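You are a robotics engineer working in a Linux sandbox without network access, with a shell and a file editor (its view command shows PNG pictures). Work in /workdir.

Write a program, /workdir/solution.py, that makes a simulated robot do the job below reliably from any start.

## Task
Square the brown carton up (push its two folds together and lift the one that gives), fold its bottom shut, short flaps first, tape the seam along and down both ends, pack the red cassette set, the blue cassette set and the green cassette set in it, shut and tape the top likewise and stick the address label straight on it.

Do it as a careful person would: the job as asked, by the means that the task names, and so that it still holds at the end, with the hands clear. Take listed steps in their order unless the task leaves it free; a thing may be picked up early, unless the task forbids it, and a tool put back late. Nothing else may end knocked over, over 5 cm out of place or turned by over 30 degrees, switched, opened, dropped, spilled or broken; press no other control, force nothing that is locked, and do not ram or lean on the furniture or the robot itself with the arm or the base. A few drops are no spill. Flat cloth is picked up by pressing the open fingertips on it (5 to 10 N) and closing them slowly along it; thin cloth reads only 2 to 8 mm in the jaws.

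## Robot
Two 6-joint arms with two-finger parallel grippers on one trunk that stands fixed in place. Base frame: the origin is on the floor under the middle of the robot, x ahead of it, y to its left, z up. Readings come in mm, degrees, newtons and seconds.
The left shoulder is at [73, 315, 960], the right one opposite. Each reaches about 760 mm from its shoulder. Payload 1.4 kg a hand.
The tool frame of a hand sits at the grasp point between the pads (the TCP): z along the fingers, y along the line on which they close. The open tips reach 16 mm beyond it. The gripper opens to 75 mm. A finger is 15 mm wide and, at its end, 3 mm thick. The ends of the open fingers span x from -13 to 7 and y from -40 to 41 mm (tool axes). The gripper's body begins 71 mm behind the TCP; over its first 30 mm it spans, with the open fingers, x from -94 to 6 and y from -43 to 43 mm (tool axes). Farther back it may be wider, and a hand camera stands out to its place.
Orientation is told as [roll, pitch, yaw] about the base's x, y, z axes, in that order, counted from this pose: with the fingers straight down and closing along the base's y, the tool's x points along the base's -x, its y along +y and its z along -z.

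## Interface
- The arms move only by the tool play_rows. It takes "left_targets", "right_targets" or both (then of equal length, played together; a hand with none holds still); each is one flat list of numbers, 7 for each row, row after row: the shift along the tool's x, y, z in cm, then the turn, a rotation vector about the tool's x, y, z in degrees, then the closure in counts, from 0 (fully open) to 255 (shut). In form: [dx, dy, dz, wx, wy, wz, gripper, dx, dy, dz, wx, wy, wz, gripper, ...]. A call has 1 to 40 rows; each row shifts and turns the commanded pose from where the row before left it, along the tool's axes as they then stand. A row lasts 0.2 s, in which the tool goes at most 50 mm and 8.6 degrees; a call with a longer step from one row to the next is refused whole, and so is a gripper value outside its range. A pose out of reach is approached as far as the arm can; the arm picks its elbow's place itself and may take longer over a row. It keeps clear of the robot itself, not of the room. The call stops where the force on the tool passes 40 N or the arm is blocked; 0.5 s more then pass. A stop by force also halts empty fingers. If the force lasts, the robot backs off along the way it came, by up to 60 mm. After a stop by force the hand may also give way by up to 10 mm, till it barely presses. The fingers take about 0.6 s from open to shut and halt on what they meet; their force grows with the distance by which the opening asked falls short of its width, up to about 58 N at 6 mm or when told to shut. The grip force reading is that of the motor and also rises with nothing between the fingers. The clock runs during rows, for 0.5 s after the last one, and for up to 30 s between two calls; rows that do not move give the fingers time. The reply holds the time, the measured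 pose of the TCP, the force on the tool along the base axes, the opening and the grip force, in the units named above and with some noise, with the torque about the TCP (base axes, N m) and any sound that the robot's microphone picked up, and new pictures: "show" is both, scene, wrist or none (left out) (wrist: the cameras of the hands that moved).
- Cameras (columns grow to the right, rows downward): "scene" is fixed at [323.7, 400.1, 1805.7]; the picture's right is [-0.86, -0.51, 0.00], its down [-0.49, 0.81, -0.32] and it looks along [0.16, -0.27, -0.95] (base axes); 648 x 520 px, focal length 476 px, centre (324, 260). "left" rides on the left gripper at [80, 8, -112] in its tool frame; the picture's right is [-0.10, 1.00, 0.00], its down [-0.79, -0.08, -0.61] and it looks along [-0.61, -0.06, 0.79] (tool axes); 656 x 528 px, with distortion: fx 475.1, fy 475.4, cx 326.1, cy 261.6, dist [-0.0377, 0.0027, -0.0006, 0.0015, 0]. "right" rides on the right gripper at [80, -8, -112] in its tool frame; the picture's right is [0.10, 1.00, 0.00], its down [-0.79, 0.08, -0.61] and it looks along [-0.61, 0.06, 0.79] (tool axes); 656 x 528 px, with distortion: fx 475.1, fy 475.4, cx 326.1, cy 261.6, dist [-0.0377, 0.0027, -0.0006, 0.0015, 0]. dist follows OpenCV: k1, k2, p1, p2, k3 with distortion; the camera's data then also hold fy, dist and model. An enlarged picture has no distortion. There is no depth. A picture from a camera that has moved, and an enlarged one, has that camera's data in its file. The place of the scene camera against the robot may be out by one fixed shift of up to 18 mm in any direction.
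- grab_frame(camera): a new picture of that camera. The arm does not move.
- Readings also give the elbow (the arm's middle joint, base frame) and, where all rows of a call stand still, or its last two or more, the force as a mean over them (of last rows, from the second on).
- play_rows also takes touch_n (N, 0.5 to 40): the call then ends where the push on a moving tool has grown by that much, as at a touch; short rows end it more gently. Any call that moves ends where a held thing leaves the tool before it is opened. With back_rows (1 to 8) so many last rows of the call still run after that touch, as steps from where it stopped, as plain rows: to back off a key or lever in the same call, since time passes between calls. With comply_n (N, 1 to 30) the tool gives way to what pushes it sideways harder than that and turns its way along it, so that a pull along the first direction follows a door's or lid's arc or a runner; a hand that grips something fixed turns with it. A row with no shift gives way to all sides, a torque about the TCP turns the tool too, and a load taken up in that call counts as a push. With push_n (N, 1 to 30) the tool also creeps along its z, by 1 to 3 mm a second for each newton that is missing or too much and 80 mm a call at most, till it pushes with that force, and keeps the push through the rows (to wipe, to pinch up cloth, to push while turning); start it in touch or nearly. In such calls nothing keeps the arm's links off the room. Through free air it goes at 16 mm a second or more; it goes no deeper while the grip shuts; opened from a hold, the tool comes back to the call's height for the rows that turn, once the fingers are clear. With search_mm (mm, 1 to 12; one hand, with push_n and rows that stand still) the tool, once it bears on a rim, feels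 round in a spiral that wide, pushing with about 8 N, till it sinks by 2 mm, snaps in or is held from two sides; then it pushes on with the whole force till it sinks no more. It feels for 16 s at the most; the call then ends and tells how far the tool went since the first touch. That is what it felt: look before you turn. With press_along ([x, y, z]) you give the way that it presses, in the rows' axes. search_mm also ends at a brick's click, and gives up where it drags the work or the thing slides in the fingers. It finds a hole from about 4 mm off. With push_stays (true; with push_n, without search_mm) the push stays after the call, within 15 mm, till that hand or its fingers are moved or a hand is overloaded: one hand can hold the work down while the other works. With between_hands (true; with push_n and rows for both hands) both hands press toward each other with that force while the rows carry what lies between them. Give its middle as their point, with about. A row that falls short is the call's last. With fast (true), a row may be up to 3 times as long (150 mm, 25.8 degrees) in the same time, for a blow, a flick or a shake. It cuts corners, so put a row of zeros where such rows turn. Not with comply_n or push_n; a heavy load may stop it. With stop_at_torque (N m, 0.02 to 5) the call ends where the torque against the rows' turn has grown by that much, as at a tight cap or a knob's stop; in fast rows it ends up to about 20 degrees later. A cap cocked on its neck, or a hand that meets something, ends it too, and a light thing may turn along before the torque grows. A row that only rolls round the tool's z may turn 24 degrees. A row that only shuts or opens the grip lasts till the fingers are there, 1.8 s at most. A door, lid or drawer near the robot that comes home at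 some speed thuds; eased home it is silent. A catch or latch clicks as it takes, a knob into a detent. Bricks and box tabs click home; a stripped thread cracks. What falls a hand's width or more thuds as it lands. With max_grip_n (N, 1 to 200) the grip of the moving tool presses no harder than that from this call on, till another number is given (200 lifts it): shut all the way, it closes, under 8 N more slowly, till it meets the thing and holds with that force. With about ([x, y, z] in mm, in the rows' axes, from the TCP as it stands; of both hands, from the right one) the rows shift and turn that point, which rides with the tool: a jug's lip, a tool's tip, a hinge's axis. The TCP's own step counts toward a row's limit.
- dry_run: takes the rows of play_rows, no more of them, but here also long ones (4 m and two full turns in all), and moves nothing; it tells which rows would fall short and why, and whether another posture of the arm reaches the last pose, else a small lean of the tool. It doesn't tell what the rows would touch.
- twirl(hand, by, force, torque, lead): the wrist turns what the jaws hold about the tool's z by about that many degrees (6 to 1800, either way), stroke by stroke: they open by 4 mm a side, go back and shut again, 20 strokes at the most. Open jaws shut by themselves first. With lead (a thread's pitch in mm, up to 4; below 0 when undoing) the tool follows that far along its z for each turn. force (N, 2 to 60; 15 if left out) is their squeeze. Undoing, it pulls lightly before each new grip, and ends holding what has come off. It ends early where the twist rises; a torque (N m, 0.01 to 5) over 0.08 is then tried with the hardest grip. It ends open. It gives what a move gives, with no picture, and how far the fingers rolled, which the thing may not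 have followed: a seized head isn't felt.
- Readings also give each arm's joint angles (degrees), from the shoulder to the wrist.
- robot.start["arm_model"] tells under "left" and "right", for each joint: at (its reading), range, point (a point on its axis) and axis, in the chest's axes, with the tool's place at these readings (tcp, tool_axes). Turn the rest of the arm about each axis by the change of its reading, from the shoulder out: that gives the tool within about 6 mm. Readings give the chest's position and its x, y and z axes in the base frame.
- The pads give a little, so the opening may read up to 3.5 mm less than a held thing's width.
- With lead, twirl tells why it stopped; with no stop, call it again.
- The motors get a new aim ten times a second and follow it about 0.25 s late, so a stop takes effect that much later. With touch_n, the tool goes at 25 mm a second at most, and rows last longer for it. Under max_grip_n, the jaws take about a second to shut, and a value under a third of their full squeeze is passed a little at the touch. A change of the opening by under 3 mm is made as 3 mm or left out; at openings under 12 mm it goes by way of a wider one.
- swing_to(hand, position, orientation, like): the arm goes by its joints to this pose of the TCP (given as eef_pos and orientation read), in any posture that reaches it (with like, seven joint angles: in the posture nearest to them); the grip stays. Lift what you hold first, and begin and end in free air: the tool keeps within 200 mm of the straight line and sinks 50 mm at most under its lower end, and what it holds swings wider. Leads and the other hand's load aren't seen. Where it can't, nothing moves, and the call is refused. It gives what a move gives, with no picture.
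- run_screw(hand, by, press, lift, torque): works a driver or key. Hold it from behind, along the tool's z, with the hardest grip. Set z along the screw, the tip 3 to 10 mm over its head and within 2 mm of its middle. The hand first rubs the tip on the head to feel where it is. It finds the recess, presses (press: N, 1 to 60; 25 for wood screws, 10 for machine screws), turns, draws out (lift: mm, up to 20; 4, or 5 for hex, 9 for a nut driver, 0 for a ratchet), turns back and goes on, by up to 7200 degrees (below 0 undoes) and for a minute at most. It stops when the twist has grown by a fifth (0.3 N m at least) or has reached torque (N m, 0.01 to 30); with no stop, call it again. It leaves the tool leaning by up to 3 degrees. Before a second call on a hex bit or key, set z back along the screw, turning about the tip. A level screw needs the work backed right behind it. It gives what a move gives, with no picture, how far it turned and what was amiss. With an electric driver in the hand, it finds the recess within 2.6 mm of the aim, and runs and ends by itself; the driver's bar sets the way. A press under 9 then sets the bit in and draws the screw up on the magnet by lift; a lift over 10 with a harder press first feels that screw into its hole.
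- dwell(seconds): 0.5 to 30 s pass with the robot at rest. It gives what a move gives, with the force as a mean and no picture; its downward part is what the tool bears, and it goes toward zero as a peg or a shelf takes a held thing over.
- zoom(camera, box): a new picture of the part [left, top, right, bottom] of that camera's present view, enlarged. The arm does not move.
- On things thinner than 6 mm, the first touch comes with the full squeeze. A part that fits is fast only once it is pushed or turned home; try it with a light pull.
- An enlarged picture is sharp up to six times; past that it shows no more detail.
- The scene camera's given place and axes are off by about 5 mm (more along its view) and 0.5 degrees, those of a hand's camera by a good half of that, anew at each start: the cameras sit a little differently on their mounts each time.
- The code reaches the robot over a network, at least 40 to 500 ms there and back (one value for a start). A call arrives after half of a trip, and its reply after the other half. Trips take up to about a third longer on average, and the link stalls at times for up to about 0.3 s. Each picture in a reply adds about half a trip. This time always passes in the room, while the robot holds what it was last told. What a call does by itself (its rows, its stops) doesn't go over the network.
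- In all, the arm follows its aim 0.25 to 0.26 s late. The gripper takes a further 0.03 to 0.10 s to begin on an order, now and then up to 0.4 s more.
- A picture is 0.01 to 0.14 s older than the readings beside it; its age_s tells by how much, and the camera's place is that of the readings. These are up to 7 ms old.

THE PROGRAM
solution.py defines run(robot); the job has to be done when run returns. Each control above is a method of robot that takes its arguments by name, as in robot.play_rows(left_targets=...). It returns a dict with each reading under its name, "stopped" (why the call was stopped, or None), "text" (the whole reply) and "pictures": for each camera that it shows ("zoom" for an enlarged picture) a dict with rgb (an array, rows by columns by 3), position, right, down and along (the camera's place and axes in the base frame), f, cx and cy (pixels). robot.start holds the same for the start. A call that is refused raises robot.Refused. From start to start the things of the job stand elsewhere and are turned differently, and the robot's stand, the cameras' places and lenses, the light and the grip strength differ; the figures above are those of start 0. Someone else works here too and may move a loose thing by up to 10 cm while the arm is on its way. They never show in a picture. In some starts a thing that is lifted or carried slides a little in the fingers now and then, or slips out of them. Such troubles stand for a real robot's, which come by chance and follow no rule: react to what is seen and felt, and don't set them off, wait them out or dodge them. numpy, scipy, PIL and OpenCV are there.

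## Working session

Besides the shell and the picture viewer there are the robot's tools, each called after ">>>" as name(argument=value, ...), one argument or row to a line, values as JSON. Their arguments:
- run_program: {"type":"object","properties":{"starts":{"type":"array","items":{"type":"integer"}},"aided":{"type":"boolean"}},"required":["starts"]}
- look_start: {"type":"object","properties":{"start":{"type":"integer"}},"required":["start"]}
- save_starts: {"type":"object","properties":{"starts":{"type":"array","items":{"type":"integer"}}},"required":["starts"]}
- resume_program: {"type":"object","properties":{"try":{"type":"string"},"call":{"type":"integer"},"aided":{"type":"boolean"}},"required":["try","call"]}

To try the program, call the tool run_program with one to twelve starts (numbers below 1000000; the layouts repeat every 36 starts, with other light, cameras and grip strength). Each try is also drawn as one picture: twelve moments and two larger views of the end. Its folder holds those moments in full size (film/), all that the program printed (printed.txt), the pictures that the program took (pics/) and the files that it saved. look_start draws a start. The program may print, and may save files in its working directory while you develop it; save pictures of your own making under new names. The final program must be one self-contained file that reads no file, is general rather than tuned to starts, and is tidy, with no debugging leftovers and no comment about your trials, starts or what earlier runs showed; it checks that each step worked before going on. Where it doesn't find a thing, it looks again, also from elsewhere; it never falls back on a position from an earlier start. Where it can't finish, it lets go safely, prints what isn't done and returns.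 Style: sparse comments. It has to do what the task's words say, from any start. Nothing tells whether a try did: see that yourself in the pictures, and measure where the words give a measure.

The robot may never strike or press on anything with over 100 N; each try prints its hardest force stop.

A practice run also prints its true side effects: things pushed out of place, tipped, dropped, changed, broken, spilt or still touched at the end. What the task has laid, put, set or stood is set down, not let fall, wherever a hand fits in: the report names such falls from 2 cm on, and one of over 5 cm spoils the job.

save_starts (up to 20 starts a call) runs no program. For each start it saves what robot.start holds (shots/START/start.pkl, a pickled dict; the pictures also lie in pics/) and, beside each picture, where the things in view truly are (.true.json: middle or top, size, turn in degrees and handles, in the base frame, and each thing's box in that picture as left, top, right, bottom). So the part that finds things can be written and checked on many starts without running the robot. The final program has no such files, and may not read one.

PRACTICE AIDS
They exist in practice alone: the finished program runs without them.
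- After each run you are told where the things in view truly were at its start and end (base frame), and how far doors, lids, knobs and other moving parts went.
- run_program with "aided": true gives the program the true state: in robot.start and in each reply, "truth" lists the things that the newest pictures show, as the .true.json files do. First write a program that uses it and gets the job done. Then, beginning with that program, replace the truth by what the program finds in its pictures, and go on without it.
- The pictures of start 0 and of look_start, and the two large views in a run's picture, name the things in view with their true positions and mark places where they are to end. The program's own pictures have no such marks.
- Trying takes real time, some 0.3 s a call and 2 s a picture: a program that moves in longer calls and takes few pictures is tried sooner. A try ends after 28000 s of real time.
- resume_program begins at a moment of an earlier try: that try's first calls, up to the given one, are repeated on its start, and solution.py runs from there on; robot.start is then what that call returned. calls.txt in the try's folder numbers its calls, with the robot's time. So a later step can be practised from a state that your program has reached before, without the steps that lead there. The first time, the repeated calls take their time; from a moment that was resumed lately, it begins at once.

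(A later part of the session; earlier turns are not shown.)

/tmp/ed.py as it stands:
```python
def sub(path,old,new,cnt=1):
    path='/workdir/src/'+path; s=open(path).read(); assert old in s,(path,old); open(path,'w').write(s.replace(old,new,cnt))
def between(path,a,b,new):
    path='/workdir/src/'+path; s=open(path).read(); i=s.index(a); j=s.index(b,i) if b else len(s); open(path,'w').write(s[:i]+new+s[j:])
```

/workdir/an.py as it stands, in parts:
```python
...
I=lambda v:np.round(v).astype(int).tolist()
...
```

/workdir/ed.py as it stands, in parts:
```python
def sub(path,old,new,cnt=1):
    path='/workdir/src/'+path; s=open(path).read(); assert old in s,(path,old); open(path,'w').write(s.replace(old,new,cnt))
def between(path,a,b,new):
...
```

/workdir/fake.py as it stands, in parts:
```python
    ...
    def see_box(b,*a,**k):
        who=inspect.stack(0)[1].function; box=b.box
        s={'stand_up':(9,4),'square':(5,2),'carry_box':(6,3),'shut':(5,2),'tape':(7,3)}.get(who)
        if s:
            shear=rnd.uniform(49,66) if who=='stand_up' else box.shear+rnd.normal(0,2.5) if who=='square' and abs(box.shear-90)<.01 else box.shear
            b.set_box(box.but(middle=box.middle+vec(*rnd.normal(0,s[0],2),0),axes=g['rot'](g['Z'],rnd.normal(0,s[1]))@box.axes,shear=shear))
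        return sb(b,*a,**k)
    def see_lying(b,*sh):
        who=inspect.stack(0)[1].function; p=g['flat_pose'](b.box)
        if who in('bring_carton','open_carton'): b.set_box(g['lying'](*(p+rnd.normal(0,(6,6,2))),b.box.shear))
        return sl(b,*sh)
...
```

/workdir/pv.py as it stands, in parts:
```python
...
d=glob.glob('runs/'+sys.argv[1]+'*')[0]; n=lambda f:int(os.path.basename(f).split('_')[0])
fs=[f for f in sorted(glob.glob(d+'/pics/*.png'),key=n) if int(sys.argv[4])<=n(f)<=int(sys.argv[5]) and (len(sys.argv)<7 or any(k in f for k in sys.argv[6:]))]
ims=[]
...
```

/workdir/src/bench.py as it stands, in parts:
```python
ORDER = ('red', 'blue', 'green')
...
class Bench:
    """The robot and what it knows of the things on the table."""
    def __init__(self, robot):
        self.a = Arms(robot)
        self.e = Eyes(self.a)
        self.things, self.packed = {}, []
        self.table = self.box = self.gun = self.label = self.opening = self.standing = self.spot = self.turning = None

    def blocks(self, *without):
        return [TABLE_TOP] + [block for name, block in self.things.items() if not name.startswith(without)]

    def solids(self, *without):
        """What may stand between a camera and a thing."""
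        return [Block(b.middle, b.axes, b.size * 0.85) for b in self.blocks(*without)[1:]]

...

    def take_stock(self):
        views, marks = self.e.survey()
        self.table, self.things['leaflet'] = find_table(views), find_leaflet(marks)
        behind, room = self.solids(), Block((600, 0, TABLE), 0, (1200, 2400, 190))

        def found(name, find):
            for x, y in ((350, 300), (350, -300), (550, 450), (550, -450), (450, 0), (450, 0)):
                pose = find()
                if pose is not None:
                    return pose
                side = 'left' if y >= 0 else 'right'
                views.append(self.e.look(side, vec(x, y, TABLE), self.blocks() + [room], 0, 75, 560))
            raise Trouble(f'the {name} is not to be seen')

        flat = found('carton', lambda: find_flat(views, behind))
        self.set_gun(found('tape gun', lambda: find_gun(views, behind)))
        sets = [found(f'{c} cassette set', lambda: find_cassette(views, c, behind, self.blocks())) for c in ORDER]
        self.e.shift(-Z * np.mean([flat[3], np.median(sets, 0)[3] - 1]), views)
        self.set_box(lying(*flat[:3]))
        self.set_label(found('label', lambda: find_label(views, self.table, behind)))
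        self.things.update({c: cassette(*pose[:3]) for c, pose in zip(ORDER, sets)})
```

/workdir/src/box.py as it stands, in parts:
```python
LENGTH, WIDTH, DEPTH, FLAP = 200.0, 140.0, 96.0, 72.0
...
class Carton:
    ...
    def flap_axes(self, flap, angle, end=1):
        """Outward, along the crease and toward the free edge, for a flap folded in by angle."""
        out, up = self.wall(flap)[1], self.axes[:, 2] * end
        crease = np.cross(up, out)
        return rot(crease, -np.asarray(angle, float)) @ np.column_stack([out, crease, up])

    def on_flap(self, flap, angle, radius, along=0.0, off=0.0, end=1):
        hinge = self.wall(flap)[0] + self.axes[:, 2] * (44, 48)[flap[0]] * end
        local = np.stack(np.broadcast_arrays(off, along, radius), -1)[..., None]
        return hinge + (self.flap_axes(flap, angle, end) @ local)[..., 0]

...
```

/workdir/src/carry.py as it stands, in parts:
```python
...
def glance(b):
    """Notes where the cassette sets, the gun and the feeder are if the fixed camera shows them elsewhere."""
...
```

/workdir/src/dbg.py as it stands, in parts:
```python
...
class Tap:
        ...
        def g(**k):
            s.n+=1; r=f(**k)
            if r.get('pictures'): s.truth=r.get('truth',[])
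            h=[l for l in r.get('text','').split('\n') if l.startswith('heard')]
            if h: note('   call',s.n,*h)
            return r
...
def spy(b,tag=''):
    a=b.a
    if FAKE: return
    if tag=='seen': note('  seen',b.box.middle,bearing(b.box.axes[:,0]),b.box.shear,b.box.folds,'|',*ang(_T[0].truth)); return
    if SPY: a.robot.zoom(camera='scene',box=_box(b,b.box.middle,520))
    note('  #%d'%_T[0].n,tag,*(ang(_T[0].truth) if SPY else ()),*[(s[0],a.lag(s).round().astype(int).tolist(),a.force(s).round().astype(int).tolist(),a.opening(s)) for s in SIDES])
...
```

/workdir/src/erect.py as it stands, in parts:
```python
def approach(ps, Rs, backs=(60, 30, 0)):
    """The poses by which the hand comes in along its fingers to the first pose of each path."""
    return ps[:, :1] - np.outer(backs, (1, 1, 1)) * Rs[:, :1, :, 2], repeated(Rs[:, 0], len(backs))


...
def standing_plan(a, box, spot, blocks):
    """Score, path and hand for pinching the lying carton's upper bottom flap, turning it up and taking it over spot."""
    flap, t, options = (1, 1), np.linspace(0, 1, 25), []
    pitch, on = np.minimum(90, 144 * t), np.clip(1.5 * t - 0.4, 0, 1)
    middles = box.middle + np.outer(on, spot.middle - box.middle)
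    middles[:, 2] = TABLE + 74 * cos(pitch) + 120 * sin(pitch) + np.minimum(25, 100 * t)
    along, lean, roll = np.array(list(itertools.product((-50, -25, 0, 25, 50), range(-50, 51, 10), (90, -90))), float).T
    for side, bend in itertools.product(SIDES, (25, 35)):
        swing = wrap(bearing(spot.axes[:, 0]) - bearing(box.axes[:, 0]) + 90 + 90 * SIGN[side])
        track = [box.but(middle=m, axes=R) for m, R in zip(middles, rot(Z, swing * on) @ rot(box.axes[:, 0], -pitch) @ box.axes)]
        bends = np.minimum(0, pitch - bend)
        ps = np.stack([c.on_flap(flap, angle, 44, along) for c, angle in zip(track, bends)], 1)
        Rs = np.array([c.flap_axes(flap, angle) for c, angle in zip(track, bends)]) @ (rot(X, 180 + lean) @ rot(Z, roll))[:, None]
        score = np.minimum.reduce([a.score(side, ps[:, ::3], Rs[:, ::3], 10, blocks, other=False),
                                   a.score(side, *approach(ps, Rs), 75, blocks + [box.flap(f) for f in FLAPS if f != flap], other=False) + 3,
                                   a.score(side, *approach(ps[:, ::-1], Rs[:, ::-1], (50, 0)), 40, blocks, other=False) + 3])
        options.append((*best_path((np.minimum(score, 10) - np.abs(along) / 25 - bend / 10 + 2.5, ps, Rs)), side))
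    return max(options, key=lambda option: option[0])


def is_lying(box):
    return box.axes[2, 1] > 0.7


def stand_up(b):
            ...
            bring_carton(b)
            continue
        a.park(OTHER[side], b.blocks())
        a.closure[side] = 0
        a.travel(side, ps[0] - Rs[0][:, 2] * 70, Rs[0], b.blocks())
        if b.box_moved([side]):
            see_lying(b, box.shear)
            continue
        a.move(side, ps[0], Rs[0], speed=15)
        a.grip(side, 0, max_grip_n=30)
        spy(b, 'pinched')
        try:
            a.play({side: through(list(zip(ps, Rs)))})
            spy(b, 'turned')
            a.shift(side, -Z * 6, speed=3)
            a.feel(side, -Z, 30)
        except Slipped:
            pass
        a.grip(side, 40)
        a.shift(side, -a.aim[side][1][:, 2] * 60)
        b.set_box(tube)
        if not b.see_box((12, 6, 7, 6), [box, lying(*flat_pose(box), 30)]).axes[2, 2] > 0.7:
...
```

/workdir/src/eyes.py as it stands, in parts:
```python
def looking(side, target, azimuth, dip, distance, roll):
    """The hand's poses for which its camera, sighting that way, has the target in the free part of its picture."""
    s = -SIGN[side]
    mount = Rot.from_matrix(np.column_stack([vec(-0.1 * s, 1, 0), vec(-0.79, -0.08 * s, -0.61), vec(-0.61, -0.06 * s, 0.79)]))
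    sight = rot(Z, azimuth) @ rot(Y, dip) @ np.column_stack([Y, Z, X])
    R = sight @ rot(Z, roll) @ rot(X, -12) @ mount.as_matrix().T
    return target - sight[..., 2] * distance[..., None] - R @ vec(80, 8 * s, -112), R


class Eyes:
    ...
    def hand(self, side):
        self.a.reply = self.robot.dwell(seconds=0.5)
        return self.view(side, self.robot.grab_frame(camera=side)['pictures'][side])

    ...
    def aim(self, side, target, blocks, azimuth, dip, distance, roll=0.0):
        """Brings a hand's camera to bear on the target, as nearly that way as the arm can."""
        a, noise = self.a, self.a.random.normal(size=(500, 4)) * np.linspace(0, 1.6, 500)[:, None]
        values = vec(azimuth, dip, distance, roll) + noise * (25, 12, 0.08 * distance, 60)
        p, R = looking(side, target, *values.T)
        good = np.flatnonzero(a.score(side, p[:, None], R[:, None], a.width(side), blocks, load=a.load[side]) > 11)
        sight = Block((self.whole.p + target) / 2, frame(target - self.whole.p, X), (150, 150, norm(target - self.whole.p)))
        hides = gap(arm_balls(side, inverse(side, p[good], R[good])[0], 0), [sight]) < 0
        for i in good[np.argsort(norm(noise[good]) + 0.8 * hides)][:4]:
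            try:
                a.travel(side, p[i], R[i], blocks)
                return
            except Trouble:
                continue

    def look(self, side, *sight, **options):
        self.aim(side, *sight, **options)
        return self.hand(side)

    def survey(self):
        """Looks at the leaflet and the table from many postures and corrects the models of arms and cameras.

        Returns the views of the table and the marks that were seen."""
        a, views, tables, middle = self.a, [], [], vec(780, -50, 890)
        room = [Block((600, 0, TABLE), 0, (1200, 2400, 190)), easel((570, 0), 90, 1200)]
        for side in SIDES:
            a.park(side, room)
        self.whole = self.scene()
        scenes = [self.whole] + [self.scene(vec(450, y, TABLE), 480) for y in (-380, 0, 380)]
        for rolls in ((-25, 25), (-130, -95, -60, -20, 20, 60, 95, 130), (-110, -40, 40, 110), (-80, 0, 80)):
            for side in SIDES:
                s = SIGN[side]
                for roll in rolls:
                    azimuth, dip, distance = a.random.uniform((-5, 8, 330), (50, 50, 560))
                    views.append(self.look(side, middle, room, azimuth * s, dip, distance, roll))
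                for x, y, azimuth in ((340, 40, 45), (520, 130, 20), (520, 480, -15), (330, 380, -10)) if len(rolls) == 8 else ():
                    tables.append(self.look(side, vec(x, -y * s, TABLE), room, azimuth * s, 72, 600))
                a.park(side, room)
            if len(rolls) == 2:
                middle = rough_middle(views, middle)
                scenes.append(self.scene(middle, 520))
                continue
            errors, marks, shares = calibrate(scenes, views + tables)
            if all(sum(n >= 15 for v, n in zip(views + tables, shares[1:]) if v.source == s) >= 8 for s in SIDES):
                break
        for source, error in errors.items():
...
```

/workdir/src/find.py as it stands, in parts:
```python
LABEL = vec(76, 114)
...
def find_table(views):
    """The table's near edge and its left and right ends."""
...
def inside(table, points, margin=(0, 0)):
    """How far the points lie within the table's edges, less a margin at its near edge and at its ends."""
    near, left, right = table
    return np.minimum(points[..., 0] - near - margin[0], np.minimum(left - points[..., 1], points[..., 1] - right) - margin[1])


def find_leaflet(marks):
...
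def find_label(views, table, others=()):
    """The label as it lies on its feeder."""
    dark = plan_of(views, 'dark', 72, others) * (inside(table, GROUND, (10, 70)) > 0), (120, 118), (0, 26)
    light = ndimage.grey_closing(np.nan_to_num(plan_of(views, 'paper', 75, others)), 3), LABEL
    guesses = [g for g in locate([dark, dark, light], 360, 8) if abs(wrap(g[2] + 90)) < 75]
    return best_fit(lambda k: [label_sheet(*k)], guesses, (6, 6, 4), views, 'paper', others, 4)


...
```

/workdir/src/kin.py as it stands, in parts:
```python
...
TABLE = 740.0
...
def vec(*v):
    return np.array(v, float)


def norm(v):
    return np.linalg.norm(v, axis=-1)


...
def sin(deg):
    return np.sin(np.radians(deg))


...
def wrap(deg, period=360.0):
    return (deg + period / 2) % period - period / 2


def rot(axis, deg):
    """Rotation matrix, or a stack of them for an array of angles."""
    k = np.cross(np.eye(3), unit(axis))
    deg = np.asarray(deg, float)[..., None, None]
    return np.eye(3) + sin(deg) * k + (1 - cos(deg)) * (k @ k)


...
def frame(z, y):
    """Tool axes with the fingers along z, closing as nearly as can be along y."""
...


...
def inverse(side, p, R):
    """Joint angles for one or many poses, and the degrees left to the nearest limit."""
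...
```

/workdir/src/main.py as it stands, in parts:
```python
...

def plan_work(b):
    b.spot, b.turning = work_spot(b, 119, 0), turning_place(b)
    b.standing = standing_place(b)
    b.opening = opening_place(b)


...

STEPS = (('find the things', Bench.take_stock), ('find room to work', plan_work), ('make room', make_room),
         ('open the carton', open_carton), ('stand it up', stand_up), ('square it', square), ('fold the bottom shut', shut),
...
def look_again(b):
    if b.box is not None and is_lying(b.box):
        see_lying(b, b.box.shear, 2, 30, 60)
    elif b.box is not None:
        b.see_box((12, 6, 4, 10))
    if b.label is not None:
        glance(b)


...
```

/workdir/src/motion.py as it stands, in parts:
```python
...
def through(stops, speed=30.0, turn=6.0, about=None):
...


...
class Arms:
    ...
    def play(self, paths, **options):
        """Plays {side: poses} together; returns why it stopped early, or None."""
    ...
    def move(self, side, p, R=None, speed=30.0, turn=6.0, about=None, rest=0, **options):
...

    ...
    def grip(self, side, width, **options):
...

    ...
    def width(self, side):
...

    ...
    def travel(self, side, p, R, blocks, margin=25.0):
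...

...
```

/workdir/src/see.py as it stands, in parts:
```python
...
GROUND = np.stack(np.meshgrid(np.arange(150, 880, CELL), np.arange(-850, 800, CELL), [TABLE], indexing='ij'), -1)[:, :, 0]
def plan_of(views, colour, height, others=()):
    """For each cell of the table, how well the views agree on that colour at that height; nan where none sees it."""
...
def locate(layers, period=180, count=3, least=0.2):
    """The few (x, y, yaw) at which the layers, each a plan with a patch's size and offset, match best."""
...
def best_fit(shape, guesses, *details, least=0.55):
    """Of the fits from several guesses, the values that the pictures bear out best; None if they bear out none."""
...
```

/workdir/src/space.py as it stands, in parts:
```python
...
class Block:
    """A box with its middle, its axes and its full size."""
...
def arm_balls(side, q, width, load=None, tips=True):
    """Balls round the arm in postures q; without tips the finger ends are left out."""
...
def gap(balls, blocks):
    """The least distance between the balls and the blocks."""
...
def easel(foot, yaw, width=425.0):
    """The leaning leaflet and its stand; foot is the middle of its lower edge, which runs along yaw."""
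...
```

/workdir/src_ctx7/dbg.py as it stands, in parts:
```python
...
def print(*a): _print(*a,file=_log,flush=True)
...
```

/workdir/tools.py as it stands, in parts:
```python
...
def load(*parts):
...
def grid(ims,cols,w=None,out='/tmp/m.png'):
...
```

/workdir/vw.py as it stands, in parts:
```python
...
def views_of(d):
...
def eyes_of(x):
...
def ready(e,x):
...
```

View /tmp/m.png

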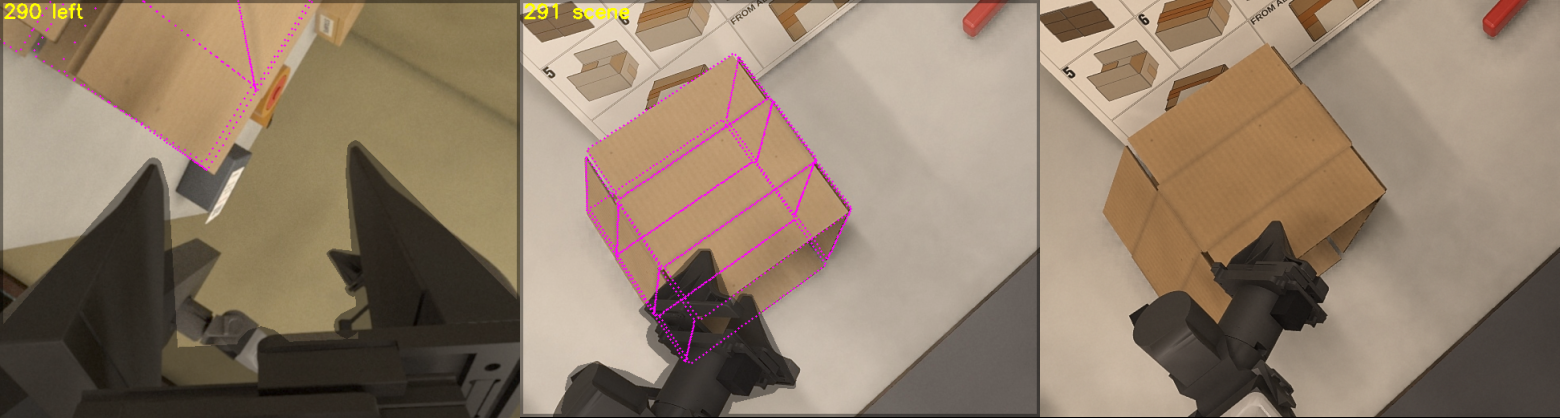

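```bash
cd /workdir && cp -r src /tmp/src_ctx16 && grep -n "FOOT\b.*=\|^ZERO\|^READ_FOOT" src/kin.py && cat > /tmp/e1.py <<'E'
import sys; sys.path.insert(0,'/workdir'); from ed import *
sub('erect.py',"""        bends = np.minimum(0, pitch - bend)
        ps = np.stack([c.on_flap(flap, angle, 44, along) for c, angle in zip(track, bends)], 1)
        Rs = np.array([c.flap_axes(flap, angle) for c, angle in zip(track, bends)]) @ (rot(X, 180 + lean) @ rot(Z, roll))[:, None]
        score = np.minimum.reduce([a.score(side, ps[:, ::3], Rs[:, ::3], 10, blocks, other=False),""",
"""        states = [(box, -bend, 20 - FLAP * sin(bend))] + [(c, angle, 0) for c, angle in zip(track, np.minimum(0, pitch - bend))]
        ps = np.stack([c.on_flap(flap, angle, 44, along, off) for c, angle, off in states], 1)
        Rs = np.array([c.flap_axes(flap, angle) for c, angle, _ in states]) @ (rot(X, 180 + lean) @ rot(Z, roll))[:, None]
        score = np.minimum.reduce([a.score(side, ps[:, 1::3], Rs[:, 1::3], 10, blocks, other=False),""")
sub('erect.py',"a.score(side, *approach(ps, Rs), 75,","a.score(side, *approach(ps, Rs, (60, 45, 30, 15, 0)), 75,")
sub('erect.py',"""        a.move(side, ps[0], Rs[0], speed=15)
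        a.grip(side, 0, max_grip_n=30)
        spy(b, 'pinched')
        try:
            a.play({side: through(list(zip(ps, Rs)))})
""","""        a.play({side: through([a.aim[side], *zip(ps[:2], Rs)], 15)})
        if a.grip(side, 0, max_grip_n=30) < 1:
            a.grip(side, 75)
            a.play({side: through([a.aim[side], (ps[0], Rs[0]), (ps[0] - Rs[0][:, 2] * 70, Rs[0])], 15)})
            see_lying(b, box.shear)
            continue
        spy(b, 'pinched')
        try:
            a.play({side: through(list(zip(ps, Rs))[1:])})
""")
between('eyes.py',"        a, noise = self.a, self.a.random","    def look(","""        a, sight = self.a, Block((self.whole.p + target) / 2, frame(target - self.whole.p, X), (150, 150, norm(target - self.whole.p)))
        for far in distance * vec(1, 0.85, 0.7):
            noise = a.random.normal(size=(500, 4)) * np.linspace(0, 1.6, 500)[:, None]
            p, R = looking(side, target, *(vec(azimuth, dip, far, roll) + noise * (25, 12, 0.08 * far, 60)).T)
            good = np.flatnonzero(a.score(side, p[:, None], R[:, None], a.width(side), blocks, load=a.load[side]) > 11)
            hides = gap(arm_balls(side, inverse(side, p[good], R[good])[0], 0), [sight]) < 0
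            for i in good[np.argsort(norm(noise[good]) + 0.8 * hides)][:4]:
                try:
                    return a.travel(side, p[i], R[i], blocks)
                except Trouble:
                    continue
        return None

""")
sub('eyes.py',"""                for x, y, azimuth in ((340, 40, 45), (520, 130, 20), (520, 480, -15), (330, 380, -10)) if len(rolls) == 8 else ():
                    tables.append(self.look(side, vec(x, -y * s, TABLE), room, azimuth * s, 72, 600))
""","""                for x, y, azimuth, distance in TABLE_SIGHTS if len(rolls) == 8 else ():
                    tables.append(self.look(side, vec(x, -y * s, TABLE), room, azimuth * s, 66, distance))
""")
sub('eyes.py',"def looking(side","TABLE_SIGHTS = (340, 40, 45, 510), (520, 130, 20, 550), (520, 480, -15, 550), (330, 380, -10, 450)\n\n\ndef looking(side")
sub('bench.py',"""    def take_stock(self):
        views, marks = self.e.survey()
        self.table, self.things['leaflet'] = find_table(views), find_leaflet(marks)
        behind, room = self.solids(), Block((600, 0, TABLE), 0, (1200, 2400, 190))
""","""    def get_bearings(self):
        self.surveyed, marks = self.e.survey()
        self.table, self.things['leaflet'] = find_table(self.surveyed), find_leaflet(marks)

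    def take_stock(self):
        views, behind = self.surveyed, self.solids('carton', 'gun', 'feeder', *ORDER)
""")
sub('bench.py',"self.blocks() + [room], 0, 75, 560))","self.blocks() + [UNKNOWN], 0, 66, 480))")
sub('bench.py',"self.table = self.box =","self.surveyed = self.table = self.box =")
sub('eyes.py',"room = [Block((600, 0, TABLE), 0, (1200, 2400, 190)), easel((570, 0), 90, 1200)]","room = [UNKNOWN, easel((570, 0), 90, 1200)]")
sub('eyes.py',"TABLE_SIGHTS = (340","UNKNOWN = Block((600, 0, TABLE), 0, (1200, 2400, 190))\nTABLE_SIGHTS = (340")
between('find.py',"    dark = plan_of(views, 'dark', 72","    return best_fit(lambda k: [label_sheet","""    dark = plan_of(views, 'dark', 72, others) * (inside(table, GROUND, (10, 70)) > 0)
    light = ndimage.grey_closing(np.nan_to_num(plan_of(views, 'paper', 75, others)), 3)
    layers = [(light, LABEL), (light, LABEL), (dark, (120, 28), (0, 71)), (dark, (22, 118), (49, 26)), (dark, (22, 118), (-49, 26))]
    guesses = [g for g in locate(layers, 360, 8) if abs(wrap(g[2] + 90)) < 75]
""")
E
python3 /tmp/e1.py; sed -n 1,20p src/kin.py; cat ed.py mk.sh; sed -n '/^def calibrate/,$p' src/calib.py
```

```text
23:READ_FOOT = {side: np.array([60, -300 * SIGN[side], 960]) for side in SIDES}
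26:FOOT = dict(READ_FOOT)
27:ZERO = {side: np.zeros(6) for side in SIDES}
import itertools
import re

import cv2
import numpy as np
from scipy import linalg, ndimage, sparse
from scipy.optimize import least_squares
from scipy.spatial.transform import Rotation as Rot

X, Y, Z = np.eye(3)
SIDES = ('left', 'right')
OTHER = {'left': 'right', 'right': 'left'}
SIGN = {'left': -1.0, 'right': 1.0}
DOWN = np.diag([-1.0, 1.0, -1.0])
AHEAD = np.array([[0, 0, 1.0], [0, 1, 0], [-1, 0, 0]])
LIMITS = np.array([[-148, 173], [-88, 118], [2, 175], [-88, 88], [2, 178], [-118, 118]], float)
UPPER, FORE, FORE_ANGLE = 264.0, np.hypot(245, 60), np.arctan2(60, 245)
TIP = np.array([0, 0, 16.0])
TABLE = 740.0
STIFFNESS = np.array([360, 400, 400, 14, 13.5, 14])
def sub(path,old,new,cnt=1):
    path='/workdir/src/'+path; s=open(path).read(); assert old in s,(path,old); open(path,'w').write(s.replace(old,new,cnt))
def between(path,a,b,new):
    path='/workdir/src/'+path; s=open(path).read(); i=s.index(a); j=s.index(b,i) if b else len(s); open(path,'w').write(s[:i]+new+s[j:])
#!/bin/bash
cd /workdir; for f in "$@"; do cat src/$f.py; echo; echo; done > solution.py; python3 -m py_compile solution.py
def calibrate(scenes, views):
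    """Finds the errors of the joints, the feet and the cameras' mounts from marks seen in many postures.

    Returns them by camera, the marks' places and how many marks each camera had a share in."""
    rays = tracks(scenes + views, [0] * len(scenes) + list(range(1, len(views) + 1)))
    groups = {s: [i for i, v in enumerate(views) if v.source == s] for s in SIDES}
    q, offsets, turns = (np.array(x) for x in zip(*[(v.arms[v.source][0], *v.mount) for v in views]))

    def place(values):
        p, R = np.zeros((len(views) + 1, 3)), np.zeros((len(views) + 1, 3, 3))
        p[0], R[0] = scenes[0].mount[0] + values[:3], scenes[0].mount[1] @ from_rotvec(values[3:6])
        for (side, group), e in zip(groups.items(), values[6:36].reshape(2, 15)):
            tcp, axes, _ = forward(side, q[group] + e[6:12])
            own = values[36:].reshape(-1, 6)[group]
            p[1:][group] = tcp + e[12:] + (axes @ (offsets[group] + e[:3])[..., None])[..., 0] + own[:, :3]
            R[1:][group] = axes @ turns[group] @ from_rotvec(e[3:6] + own[:, 3:])
        return p, R

    arm = np.repeat((2.5, 0.3, 0.5, 2.5, 5), 3)
    sigma = np.r_[np.repeat((10, 0.5), 3), arm, arm, np.tile(np.repeat((0.8, 0.12), 3), len(views))]
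    values, points, used = adjust(place, sigma, rays)
    errors = dict(zip(('scene', *SIDES), np.split(values[:36], (6, 21))))
    return errors, points[used.sum(1) >= 3], used.sum(0)


def rough_middle(views, guess):
    """Where the marks that stand high over the table lie, as far as uncorrected cameras tell."""
    rays = tracks(views, range(len(views)), 2)
    points = intersect(np.array([v.p for v in views]), np.array([v.R for v in views]), rays, rays.any(-1) * 1.0)[0]
    points = points[(np.abs(points - guess) < (300, 500, 170)).all(1)]
    return vec(*np.percentile(points, (15, 85), 0).mean(0)[:2], guess[2]) if len(points) > 20 else guess
```

```bash
cd /workdir && python3 - <<'E'
from ed import *
sub('main.py',"STEPS = (('find the things', Bench.take_stock), ('find room to work', plan_work), ('make room', make_room),","STEPS = (('survey the table', Bench.get_bearings), ('find the things', find_things), ('make room', make_room),")
sub('main.py',"def plan_work(b):\n","def find_things(b):\n    b.take_stock()\n")
sub('main.py',"    if b.box is not None and is_lying(b.box):","    if b.opening is None:\n        return\n    if is_lying(b.box):")
sub('main.py',"    elif b.box is not None:\n        b.see_box((12, 6, 4, 10))\n    if b.label is not None:\n        glance(b)","    else:\n        b.see_box((12, 6, 4, 10))\n    glance(b)")
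E
./mk3.sh 12 - && cat > /tmp/t3.py <<'E'
import sys,glob,os; sys.path.insert(0,'/workdir')
from vw import *
for d in sys.argv[1:]:
    d=os.path.basename(d); n0=116 if d=='081_start27' else pickle.load(open('runs/'+d+'/ck_0.pkl','rb'))['call']
    X_=[]
    for x in views_of(d):
        X_.append(x)
        if x['n']>n0: break
    e=eyes_of(X_[-1]); V=[ready(e,x) for x in X_[1:-1]]; V=[v for v in V if v.source=='scene' or v.R[2,2]<-0.75]
    t=[t for v in V for t in v.truth if t['name']=='address label'][0]
    p=find_label(V,find_table(V))
    print(d,len(V),None if p is None else I(p-vec(*t['centre'][:2],t['yaw'])),int(SUPPORT[0]),end=' | ',flush=True)
E
OMP_NUM_THREADS=1 python3 /tmp/t3.py runs/081_* & OMP_NUM_THREADS=1 python3 /tmp/t3.py runs/077_* runs/076_* > /tmp/o2.txt 2>&1; wait; echo; cat /tmp/o2.txt
```

```text
081_start24 14 [-11, -4, 0] 85 | 081_start25 11 [-2, 2, 0] 89 | 081_start26 10 [8, 0, 0] 98 | 081_start27 19 [-7, 0, 1] 83 | 081_start28 12 [-7, -4, -1] 85 | 081_start29 12 [1, -2, 0] 94 | 081_start30 13 [-13, -2, 0] 94 | 081_start31 13 [-6, -7, -1] 90 | 081_start32 12 [-5, -2, 0] 92 | 081_start33 12 [-7, -3, 0] 96 | 081_start34 13 [0, 6, 1] 93 | 081_start35 13 [-11, -2, 0] 92 | 
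077_start12 12 [-2, 2, -1] 75 | 077_start13 11 [-12, -5, -1] 100 | 077_start14 12 [-6, -10, -1] 79 | 077_start15 11 [6, 0, 0] 98 | 077_start16 14 [-2, -1, 0] 97 | 077_start17 12 [-10, 3, 0] 89 | 077_start18 12 [-3, -1, -1] 93 | 077_start19 13 [-1, -1, -1] 96 | 077_start20 12 [1, -2, 0] 97 | 077_start21 11 [1, -2, 0] 92 | 077_start22 11 [-4, 1, 0] 95 | 077_start23 12 [0, 0, 0] 88 | 076_start0 11 [-2, -1, 0] 86 | 076_start1 9 [8, -1, 0] 100 | 076_start10 12 [-7, -4, 0] 92 | 076_start11 11 [-6, -8, 0] 92 | 076_start2 13 [10, 2, 0] 95 | 076_start3 12 [-7, -1, 0] 94 | 076_start4 13 [-4, -2, 0] 98 | 076_start5 12 [1, 0, -1] 89 | 076_start6 12 [11, 6, 1] 95 | 076_start7 10 [7, -4, 0] 98 | 076_start8 11 [6, -1, 0] 99 | 076_start9 13 [-5, 3, 1] 97 | 
```

```bash
cd /workdir && cat src/shut.py; sed -n '/>> 10/,$p' runs/081_start29/log.txt | sed 's/[][(),]/ /g; s/\. / /g; s/  */ /g' | cut -c1-170
```

```text
CREASE = 160.0, 390.0
FAR, NEAR, FIRST, SECOND = FLAPS
FAR_FINGER = vec(0, -39, 16)


def poke(box, flap, angles, radius, along):
    """Where a fingertip bears on a flap at these angles, and the force that it takes."""
    angles = np.asarray(angles, float)
    push = -box.flap_axes(flap, angles)[..., 0] * (CREASE[flap[0]] / radius * np.clip(angles / 15, 0, 1))[:, None]
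    return box.on_flap(flap, angles, radius, along, 4), push


def tip_path(side, tips, forces, Rs, at=TIP):
    return [braced(side, t - R @ at, R, f, at) for t, f, R in zip(tips, forces, np.broadcast_to(Rs, (len(tips), 3, 3)))]


def tip_plan(a, side, tips, Rs, blocks, touched, width=0, at=TIP, other=False):
    Rs = repeated(Rs, len(tips)) if Rs.ndim == 3 else Rs
    ps = tips - Rs @ at
    return a.score(side, ps, Rs, width, blocks, touched, other), ps, Rs


def pinch_plan(a, side, box, flap, angles, grips, blocks):
    """The best way to pinch a flap and turn it through these angles: score, positions and axes."""
    along, radius, lean, roll = np.array(list(itertools.product(*grips, (90, -90))), float).T[..., None]
    ps = box.on_flap(flap, angles, radius, along)
    Rs = box.flap_axes(flap, angles) @ rot(X, 180 - lean) @ rot(Z, roll)
    around = blocks + [box.flap(f) for f in FLAPS if f != flap]
    score = np.minimum(a.score(side, ps[:, ::2], Rs[:, ::2], 6, around, [box.body(False)], False),
                       a.score(side, *approach(ps, Rs), 36, around + [box.body(False)], other=False))
    return best_path((score, ps, Rs))


def carton_parts(box):
    return [box.body(False)] + [box.flap(f) for f in FLAPS]


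def parts(b):
    """The things on the table, with the carton as its body and its four flaps."""
    return b.blocks('carton') + carton_parts(b.box)


def pinch(b, side, p, R):
    b.a.closure[side] = counts(36)
    b.a.reach(side, p - R[:, 2] * 60, R, parts(b))
    b.a.move(side, p, R, speed=15)
    b.a.grip(side, 0, max_grip_n=30)


def unpinch(a, side, p, R):
    a.move(side, p, R, speed=8)
    a.grip(side, 22)
    a.shift(side, -R[:, 2] * 60, speed=15)


def bearing_down(side, ps, Rs):
    return [braced(side, p, R, -Z * 2, np.zeros(3)) for p, R in zip(ps, Rs)]


def straddle_plan(a, box, blocks):
    """The open left hand leads the near short flap down; the open right hand follows on the far one and spans both."""
    length, across = box.axes.T[:2]
    lead = vec(-12, 0, 8, 15, 22, 30, 38, 45, 52, 60, 70, 80, 90, 100, 100, 100, 100)
    trail = vec(-12, 0, 9, 18, 27, 35, 42, 47, 51, 55, 58, 60, 62, 65, 76, 87, 97)
    ways = {'left': (*poke(box, NEAR, lead, np.interp(lead, (0, 60), (58, 42)), 0), frame(length * sin(54) - Z * cos(54), across), TIP),
            'right': (*poke(box, FAR, trail, 62.5, -25), rot(length, np.interp(trail, (0, 97), (35, 17))) @ frame(-Z, -length), FAR_FINGER)}
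    around = blocks + [box.flap(f) for f in LONG]
    score = min(tip_plan(a, s, tips, np.broadcast_to(Rs, (1, len(tips), 3, 3)), around, [], 75, at)[0][0] for s, (tips, _, Rs, at) in ways.items())
    return score, {s: tip_path(s, *way) for s, way in ways.items()}


def first_plan(a, box, blocks):
    angles = np.linspace(box.folds[2], 76, 13)
    shut_short = box.but(folds=(95, 95, *box.folds[2:]))
    return *pinch_plan(a, 'left', shut_short, FIRST, angles, ((75, 82, 88), (42, 50, 56), (60, 70, 80)), blocks), angles


def fold_short(b):
    """Pushes both short flaps flat; the right hand stays on them."""
    a, box = b.a, b.box
    length = box.axes[:, 0]
    score, paths = straddle_plan(a, box, b.blocks('carton'))
    note('straddle', score, paths['left'][0][1].T @ box.axes)
    a.travel_both({s: (path[0][0] - path[0][1][:, 2] * 50, path[0][1]) for s, path in paths.items()}, (75, 75), parts(b))
    if b.box_moved():
        return False
    a.play({s: glide(a.aim[s], path[0], 15) for s, path in paths.items()})
    a.play(paths)
    for _ in range(4):
        off = (a.point('right') - box.middle) @ length + 1
        note('right', (a.point('right') - box.middle) @ box.axes, 'left', (a.point('left') - box.middle) @ box.axes)
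        if abs(off) < 2:
            break
        a.shift('right', -length * off, speed=4)
    spy(b, 'straddled')
    a.shift('left', Z * 15 - length * 15, speed=8)
    a.shift('left', Z * 10 - length * 50)
    b.set_box(box.but(folds=(97, 97, *box.folds[2:])))
    return True


def fold_long(b, straddled):
    """The left hand folds one long flap over the short ones and holds it while the right hand folds the other."""
    a, box, blocks = b.a, b.box, b.blocks('carton')
    across = box.axes[:, 1]
    score, ps, Rs, bends = first_plan(a, box, blocks)
    note('first', score, (ps[0] - box.middle) @ box.axes, Rs[0].T @ box.axes)
    pinch(b, 'left', ps[0], Rs[0])
    path, (low, high) = bearing_down('left', ps, Rs), np.searchsorted(bends, (42, 66))
    a.play({'left': path[:low + 2]})
    if straddled:
        a.shift('right', Z * 25 - across * 3, speed=8)
        a.shift('right', Z * 64 - across * 27)
    a.play({'left': path[low + 2:] + path[-1:] * 35 + path[high:][::-1]})
    spy(b, 'first')
    b.set_box(box.but(folds=(90, 90, bends[high], box.folds[3])))
    angles = vec(-18, -8, 0, 7, 15, 22, 27, 32, 36, 41, 46, 52, 60, 69, 78, 86) + min(0, box.folds[3]) * np.linspace(1, 0, 16)
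    tips, forces = poke(box, SECOND, angles, 60, -62)
    leans = hands(bearing(across) + vec(0, 15, 30), (30, 42), (0,))
    score, _, axes = best_path(tip_plan(a, 'right', tips, leans, blocks, [box.flap(SECOND, angles), box.body(False)]))
    note('second', score, axes[0].T @ box.axes)
    pushing = tip_path('right', tips, forces, axes)
    a.closure['right'] = 255
    a.travel('right', *pushing[0], parts(b))
    yielding_at = np.interp(angles, (31, 51), (high, low)).round().astype(int)
    holding_back = [braced('left', ps[i], Rs[i], -Z * 2 - f * (0.85, 0.85, 0), np.zeros(3)) for i, f in zip(yielding_at, forces)]
    start = a.pose('left')[0]
    for i, j in ((0, 8), (8, 12), (12, 16)):
        a.play({'right': pushing[i:j], 'left': holding_back[i:j]})
        spy(b, 'second %d' % angles[j - 1])
        note('     left moved', (a.pose('left')[0] - start) @ box.axes, 'right off', (a.point('right') - tips[j - 1]) @ box.axes, 'F', a.force('right') @ box.axes, a.force('left') @ box.axes)
    a.play({'right': pushing[-1:] * 15})
    spy(b, 'second')
    a.play({'right': list(zip(tips - axes @ TIP, axes))[:3:-1], 'left': holding_back[:-4:-1] + path[low:low + 1]})
    unpinch(a, 'left', ps[max(low - 1, 0)], Rs[max(low - 1, 0)])
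    a.shift('right', Z * 40 - across * 20)


def shut(b):
    """Folds the upper end's flaps in, the short ones first, till the long ones stay leaning over them."""
    for _ in range(6):
        if b.box.folds[2:].min() > 28:
            return
        trapped = b.box.folds[2:].max() > 25
        if not trapped:
            square(b)
        elif first_plan(b.a, b.box, b.blocks('carton'))[0] < 0:
            bring_box(b, b.spot)
        if trapped or fold_short(b):
            fold_long(b, not trapped)
            b.set_box(b.box.but(folds=(85, 85, 39, 44)))
        b.see_box((8, 5, 1, 12), [b.box.but(folds=f) for f in ((85, 85, 35, 10), (55, 55, 10, 10))])
    raise Trouble('the flaps do not stay folded')
>> 10 fold the top shut
spot 3.9 440 -70 -50 
square 10.6 92.9 46.0 left right 440 -70 -50 
moved? -0.15 -0.59 -0.95 0.42 75.2 1050
 #829 pinched W 87.7 Bb:90 Fb:90 Rb:90 Bt:-2 Lt:-1 427.5 42 790 1.0 90 l 1 1 1 0 -1 1 2.6 r 0 0 -1 -1 -1 0 2.6 
 #831 sheared W 87.7 Bb:90 Fb:90 Rb:90 Ft:1 Lt:-1 443 -65 791 -50.0 91 l 0 -2 0 -3 4 0 2.6 r -4 -2 -1 1 2 2 2.6 
 lift -0.9 96.0 
 seen 444.4 -66.2 790 -50.0 92.6 -1.5 -2.1 0.9 -1.6 | W 87.7 Bb:90 Lb:90 Ft:1 Lt:-1 443 -64.5 790 -50.0 90 
straddle 7.6 -0.59 -0 -0.81 0 1 -0 0.81 0 -0.59 
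moved? -0.48 0.44 -0.89 -0.19 87.8 1560
right 4.2 -30.5 41.8 left -58.5 -0.7 42 
right 0.9 -30.1 41.5 left -58.5 -0.7 41.9 
 #850 straddled W 87.7 Bb:90 Fb:90 Lb:90 Ft:1 Lt:100 Rt:95 441 -65 790 -51.0 90 l -8 12 -14 0 0 4 74.9 r -3 4 -3 0 -2 3 74.9 
first -0.4 -85.1 71.2 98 -0.5 0.01 -0.87 0 1 0.02 0.87 0.01 -0.5 
STOP 1615.5 stopped in row 5 left hand : the force on the tool passed its limit at 48 N the readings are from after the stop ; the commanded pose is now the measured one
 #860 first W 87.7 Bb:90 Fb:90 Lb:90 Bt:-4 Ft:54 Lt:89 Rt:86 454.5 -84.5 812.5 -51.0 101 l 0 0 0 0 1 3 4.0 r 1 0 2 0 -2 0 74.9 
second 15.0 -0 -0.87 -0.5 -1 0 0 0 0.5 -0.87 
TROUBLE NoWay 'the right arm cannot get to its place' shut_top shut fold_long travel travel_path
REACH approached as far as the arm can: row 1 row 1: joint 4 at its end 1 is at the shoulder ; short by 11.0 mm and 0.0 degrees right_eef_pos: 391.9 -110.9 928.2 right_or
STOP 1619.4 None
 lift 3.4 83.1 
 seen 448.5 -78.1 790 -39.9 91.3 90 90 90.3 -0.7 | W 87.7 Bb:90 Lb:90 Ft:27 Lt:88 Rt:79 449.5 -77 790 -40.0 90 
spot 3.8 440 -70 -50 
best 3
carry 8.8 448.5 -78.1 790 440 -70 789.2 0.04 -0.78 -0.63 0.37 0.44 -0.82 
resync left -0.1 -1.2 1.6 -1.9 0.2 1.3 
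moved? 1.4 -0.3 -1.6 0.3 89.0 1460
span 0.2 73.5 23 -0 -72.6 25.8 
 #888 squeezed W 87.7 Bb:90 Fb:90 Lb:90 Rb:90 Ft:27 Lt:88 Rt:79 449.5 -78.5 790 -39.0 90 l -15 -6 8 3 6 0 48.8 r 17 9 13 -5 -3 -3 0.0 
span 146.1 146.6
 #890 half W 87.7 Bb:90 Fb:90 Lb:90 Rb:90 Ft:26 Lt:88 Rt:79 449 -75 790 -44.0 90 l -18 -6 9 3 7 0 48.8 r 14 12 15 -3 -8 2 0.0 
span 146.1 147.3
 #892 carried W 87.7 Bb:90 Fb:90 Lb:90 Rb:90 Ft:26 Lt:88 Rt:79 446 -72.5 790 -48.0 90 l -17 -6 7 5 4 1 48.8 r 17 12 14 -7 -10 8 0.0 
 lift 1.0 88.2 87.7 
 seen 444.7 -73.9 789.2 -48.5 91.5 90.1 93.2 89.6 -0.7 | W 87.7 Bb:90 Lb:90 Ft:26 Lt:88 Rt:79 445.5 -72.5 790 -49.0 90 
first -21.8 -76.8 16 48.4 -0.5 0.87 -0.01 -0 0.01 1 0.87 0.5 -0 
TROUBLE NoWay 'the left arm cannot get to its place' shut_top shut fold_long pinch reach travel travel_path
 lift -0.3 89.9 
 seen 445.3 -73.5 789.2 -48.8 91.7 91.9 95.6 89.4 -1 | W 87.7 Bb:90 Lb:90 Ft:26 Lt:88 Rt:79 445.5 -72.5 790 -49.0 90 
spot 3.9 440 -70 -50 
first -21.8 -77.1 16 48.6 -0.5 0.87 -0.01 -0 0.01 1 0.87 0.5 -0.01 
TROUBLE NoWay 'the left arm cannot get to its place' shut_top shut fold_long pinch reach travel travel_path
resync left -0.2 1.7 -1.7 0.7 -0.3 -0.5 
GAVE UP the left arm cannot get to its place
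```

```bash
cd /workdir && sed -n '850,861p' runs/081_start29/calls.txt | tr '\n' ';'; grep -h -E '^(spot|first|straddle) ' runs/081_start*/log.txt | awk '{printf "%s %s %s %s %s| ", $1,$2,($1=="spot"?$3:""),($1=="spot"?$4:""),($1=="spot"?$5:"")}' | sed 's/[][]//g; s/  */ /g'; echo; grep -B3 -A2 -h -E 'STOP.*(force|other arm|meet)' runs/081_start{29,30,31,34}/log.txt | sed 's/[][(),]/ /g; s/\. / /g; s/  */ /g; s/the readings are.*//; s/; the commanded.*//' | cut -c1-175
```

```text
850 1598.2 s zoom;851 1599.8 s play_rows;852 1601.1 s play_rows;853 1603.2 s play_rows;854 1604.8 s play_rows;855 1607.8 s play_rows;856 1610.5 s play_rows;857 1612.1 s play_rows;858 1613.6 s play_rows;859 1615.5 s play_rows;860 1615.8 s zoom;861 1617.1 s play_rows;spot 7.6 470. 50. -25.| straddle 7.6 | first 4.5 | spot 8 485. -50. -40.| straddle 9.8 | first 4.3 | spot 8 500. -50. -30.| straddle 7.5 | first 4.7 | spot 8 470. 30. -25.| straddle 7.9 | first 5.9 | spot 5.8 485. 10. -15.| straddle 6.4 | first 1.5 | spot 8 440. -50. -15.| spot 8 440. -70. -50.| straddle 10.3 | first 3.5 | spot 3.9 440. -70. -50.| straddle 7.6 | first -0.4 | spot 3.8 440. -70. -50.| first -21.8 | spot 3.9 440. -70. -50.| first -21.8 | spot 8 455. -50. -20.| straddle 9.2 | first 3.8 | spot 3.9 455. -30. -40.| straddle 8.5 | first -0.8 | spot 8 470. -50. -40.| straddle 10.4 | first 3.8 | spot 6.1 485. -70. -20.| straddle 8.3 | first 4.0 | spot 8 485. -10. -30.| straddle 10.0 | first 3.5 | spot 8 500. -30. -35.| straddle 10.2 | first 5.5 | spot 8 470. 30. -25.| straddle 5.3 | first 5.8 | spot 6.2 500. 10. -20.| straddle 4.2 | first 2.1 | spot 8 485. -50. -40.| straddle 9.8 | first 2.8 | spot 8 500. -50. -30.| straddle 8.6 | first 4.0 | 
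part 8.2 0.51 0.49 -0.71 0.72 -0.01 -0.69 
moved? -0.73 -0.84 0.95 -0.16 92.8 2370
ledge 3.3 5.3 3.6 0 -107.8 6.8 
STOP 375.8 stopped in row 2 right hand : the force on the tool passed its limit at 42 N 
STOP 380.0 stopped in row 6 right hand : the force on the tool passed its limit at 40 N 
under 4.5 345 -12.4 6.4 1.7 -108.9 7.6 
 #201 lifted W 2.0 460 67 746.5 -94.0 0 l -14 3 -15 0 0 0 74.9 r 0 0 4 0 0 -1 0.0 
--
right 0.9 -30.1 41.5 left -58.5 -0.7 41.9 
 #850 straddled W 87.7 Bb:90 Fb:90 Lb:90 Ft:1 Lt:100 Rt:95 441 -65 790 -51.0 90 l -8 12 -14 0 0 4 74.9 r -3 4 -3 0 -2 3 74.9 
first -0.4 -85.1 71.2 98 -0.5 0.01 -0.87 0 1 0.02 0.87 0.01 -0.5 
STOP 1615.5 stopped in row 5 left hand : the force on the tool passed its limit at 48 N 
 #860 first W 87.7 Bb:90 Fb:90 Lb:90 Bt:-4 Ft:54 Lt:89 Rt:86 454.5 -84.5 812.5 -51.0 101 l 0 0 0 0 1 3 4.0 r 1 0 2 0 -2 0 74.9 
second 15.0 -0 -0.87 -0.5 -1 0 0 0 0.5 -0.87 
--
bring 461 130.6 -91.3 460 135 -90 True 1
part 8.2 0.51 0.49 -0.71 0.72 -0.02 -0.69 
moved? -0.67 0.07 -0.54 0.1 98.3 2370
STOP 322.4 stopped in row 2 right hand : the force on the tool passed its limit at 43 N 
ledge 3.9 5.3 3.1 -1.1 -107.5 7 
under 8.6 336.7 -12 10.7 -4.2 -110.2 6.2 
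--
first -0.8 -76.6 71.7 90 -0.5 0.01 -0.87 0 1 0.01 0.87 0 -0.5 
 #582 first W 88.9 Bb:90 Fb:90 Lb:90 Bt:-22 Ft:69 Lt:89 Rt:88 469.5 -26.5 790 -39.0 90 l -1 0 -5 0 0 2 3.0 r 0 -2 4 0 0 0 74.7 
second 15.0 -0 -0.87 -0.5 -1 -0 0 0 0.5 -0.87 
STOP 995.4 stopped in row 7 right hand : the force on the tool passed its limit at 47 N 
 #585 second 31 W 88.9 Bb:90 Fb:90 Lb:90 Rb:90 Bt:-22 Ft:68 Lt:89 Rt:88 473 -21.5 790 -38.0 90 l 0 0 0 1 3 2 3.0 r 0 0 0 -2 -2 4 4.8 
 left moved -1.3 4 0.8 right off -8.4 -56.1 7.6 F 0.2 -2.9 3.6 -0.6 2.9 1.8 
STOP 996.9 stopped in row 3 right hand : the force on the tool passed its limit at 47 N 
 #587 second 51 W 88.9 Bb:90 Fb:90 Lb:90 Rb:90 Bt:-16 Ft:65 Lt:88 Rt:88 479.5 -8 790 -34.0 90 l 0 0 0 1 2 1 3.0 r 0 0 0 -1 -1 0 0.0 
 left moved -6.7 12.9 3.2 right off -9.4 -63.4 14.8 F -0.3 -1 -0.2 -0.4 2.3 0.6 
STOP 999.0 stopped in row 6 right hand : the force on the tool passed its limit at 41 N 
 #589 second 86 W 88.9 Bb:90 Fb:90 Lb:90 Bt:26 Ft:48 Lt:87 Rt:86 486 3.5 790 -32.0 90 l 0 0 0 2 3 0 3.0 r 0 0 0 -3 -3 6 0.0 
 left moved -10.3 29.5 13.4 right off -2.4 -26.1 20.7 F -0.2 -3.8 6.5 -0.4 3.6 0 
--
bring 423.4 32.6 -93.9 460 110 -90 False 9
clear blue blue red 583 300 300
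pick blue 7 0 0 0 26 0 0 -1 13.0 209.5 500 
STOP 196.3 stopped in row 4 left hand : the force on the tool passed its limit at 40 N 
pick blue 6 0 0 0 26 0 0 -1 8.5 209.5 500 
put -0.4 -0.27 -0.67 36.4 12.9
```

```bash
cd /workdir && cat > pc.py <<'E'
from tools import *
# pc.py COLS W RUN:call,call ... : pictures taken at these calls
import re
ims=[]
for spec in sys.argv[3:]:
    run,calls=spec.split(':'); d='runs/'+run
    pics=sorted((f for f in glob.glob(d+'/pics/*.png') if not os.path.basename(f).startswith('000')),key=lambda f:int(os.path.basename(f).split('_')[0]))
    takes=[int(l.split()[0]) for l in open(d+'/calls.txt') if l.split()[-1] in ('zoom','grab_frame')]
    for c in map(int,calls.split(',')):
        k=min(range(len(takes)),key=lambda i:abs(takes[i]-c))
        im=(255*(np.array(Image.open(pics[k]).convert('RGB'))/255.)**.7).astype(np.uint8); cv2.putText(im,f'{run[-2:]} #{takes[k]}',(4,22),0,.8,(255,255,0),2); ims.append(im)
grid(ims,int(sys.argv[1]),int(sys.argv[2]))
E
python3 pc.py 3 500 081_start29:850,860,868 081_start30:574,582,585; grep -B4 -E '^first -0.8' runs/081_start30/log.txt | cut -c1-150
```

```text
moved? [-0.2 -0.1 -1.5 -0. ] 87.9 1320
right [  5.3 -28.2  39.6] left [-59.2   0.6  41.4]
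right [ -0.2 -27.5  37.9] left [-59.2   0.5  41.4]
  #571 straddled W 88.8 Bb:90 Fb:90 Lb:90 Lt:101 Rt:99 ([465.  -25.5 790. ]) ((-41.0 90)) (l (-10 9 -14) (0 1 4) 74.7) (r (-5 3 1) (1 -2 3) 74.7)
first -0.8 [-76.6  71.7  90. ] [[-0.5   0.01 -0.87] [ 0.    1.    0.01] [ 0.87  0.   -0.5 ]]
```

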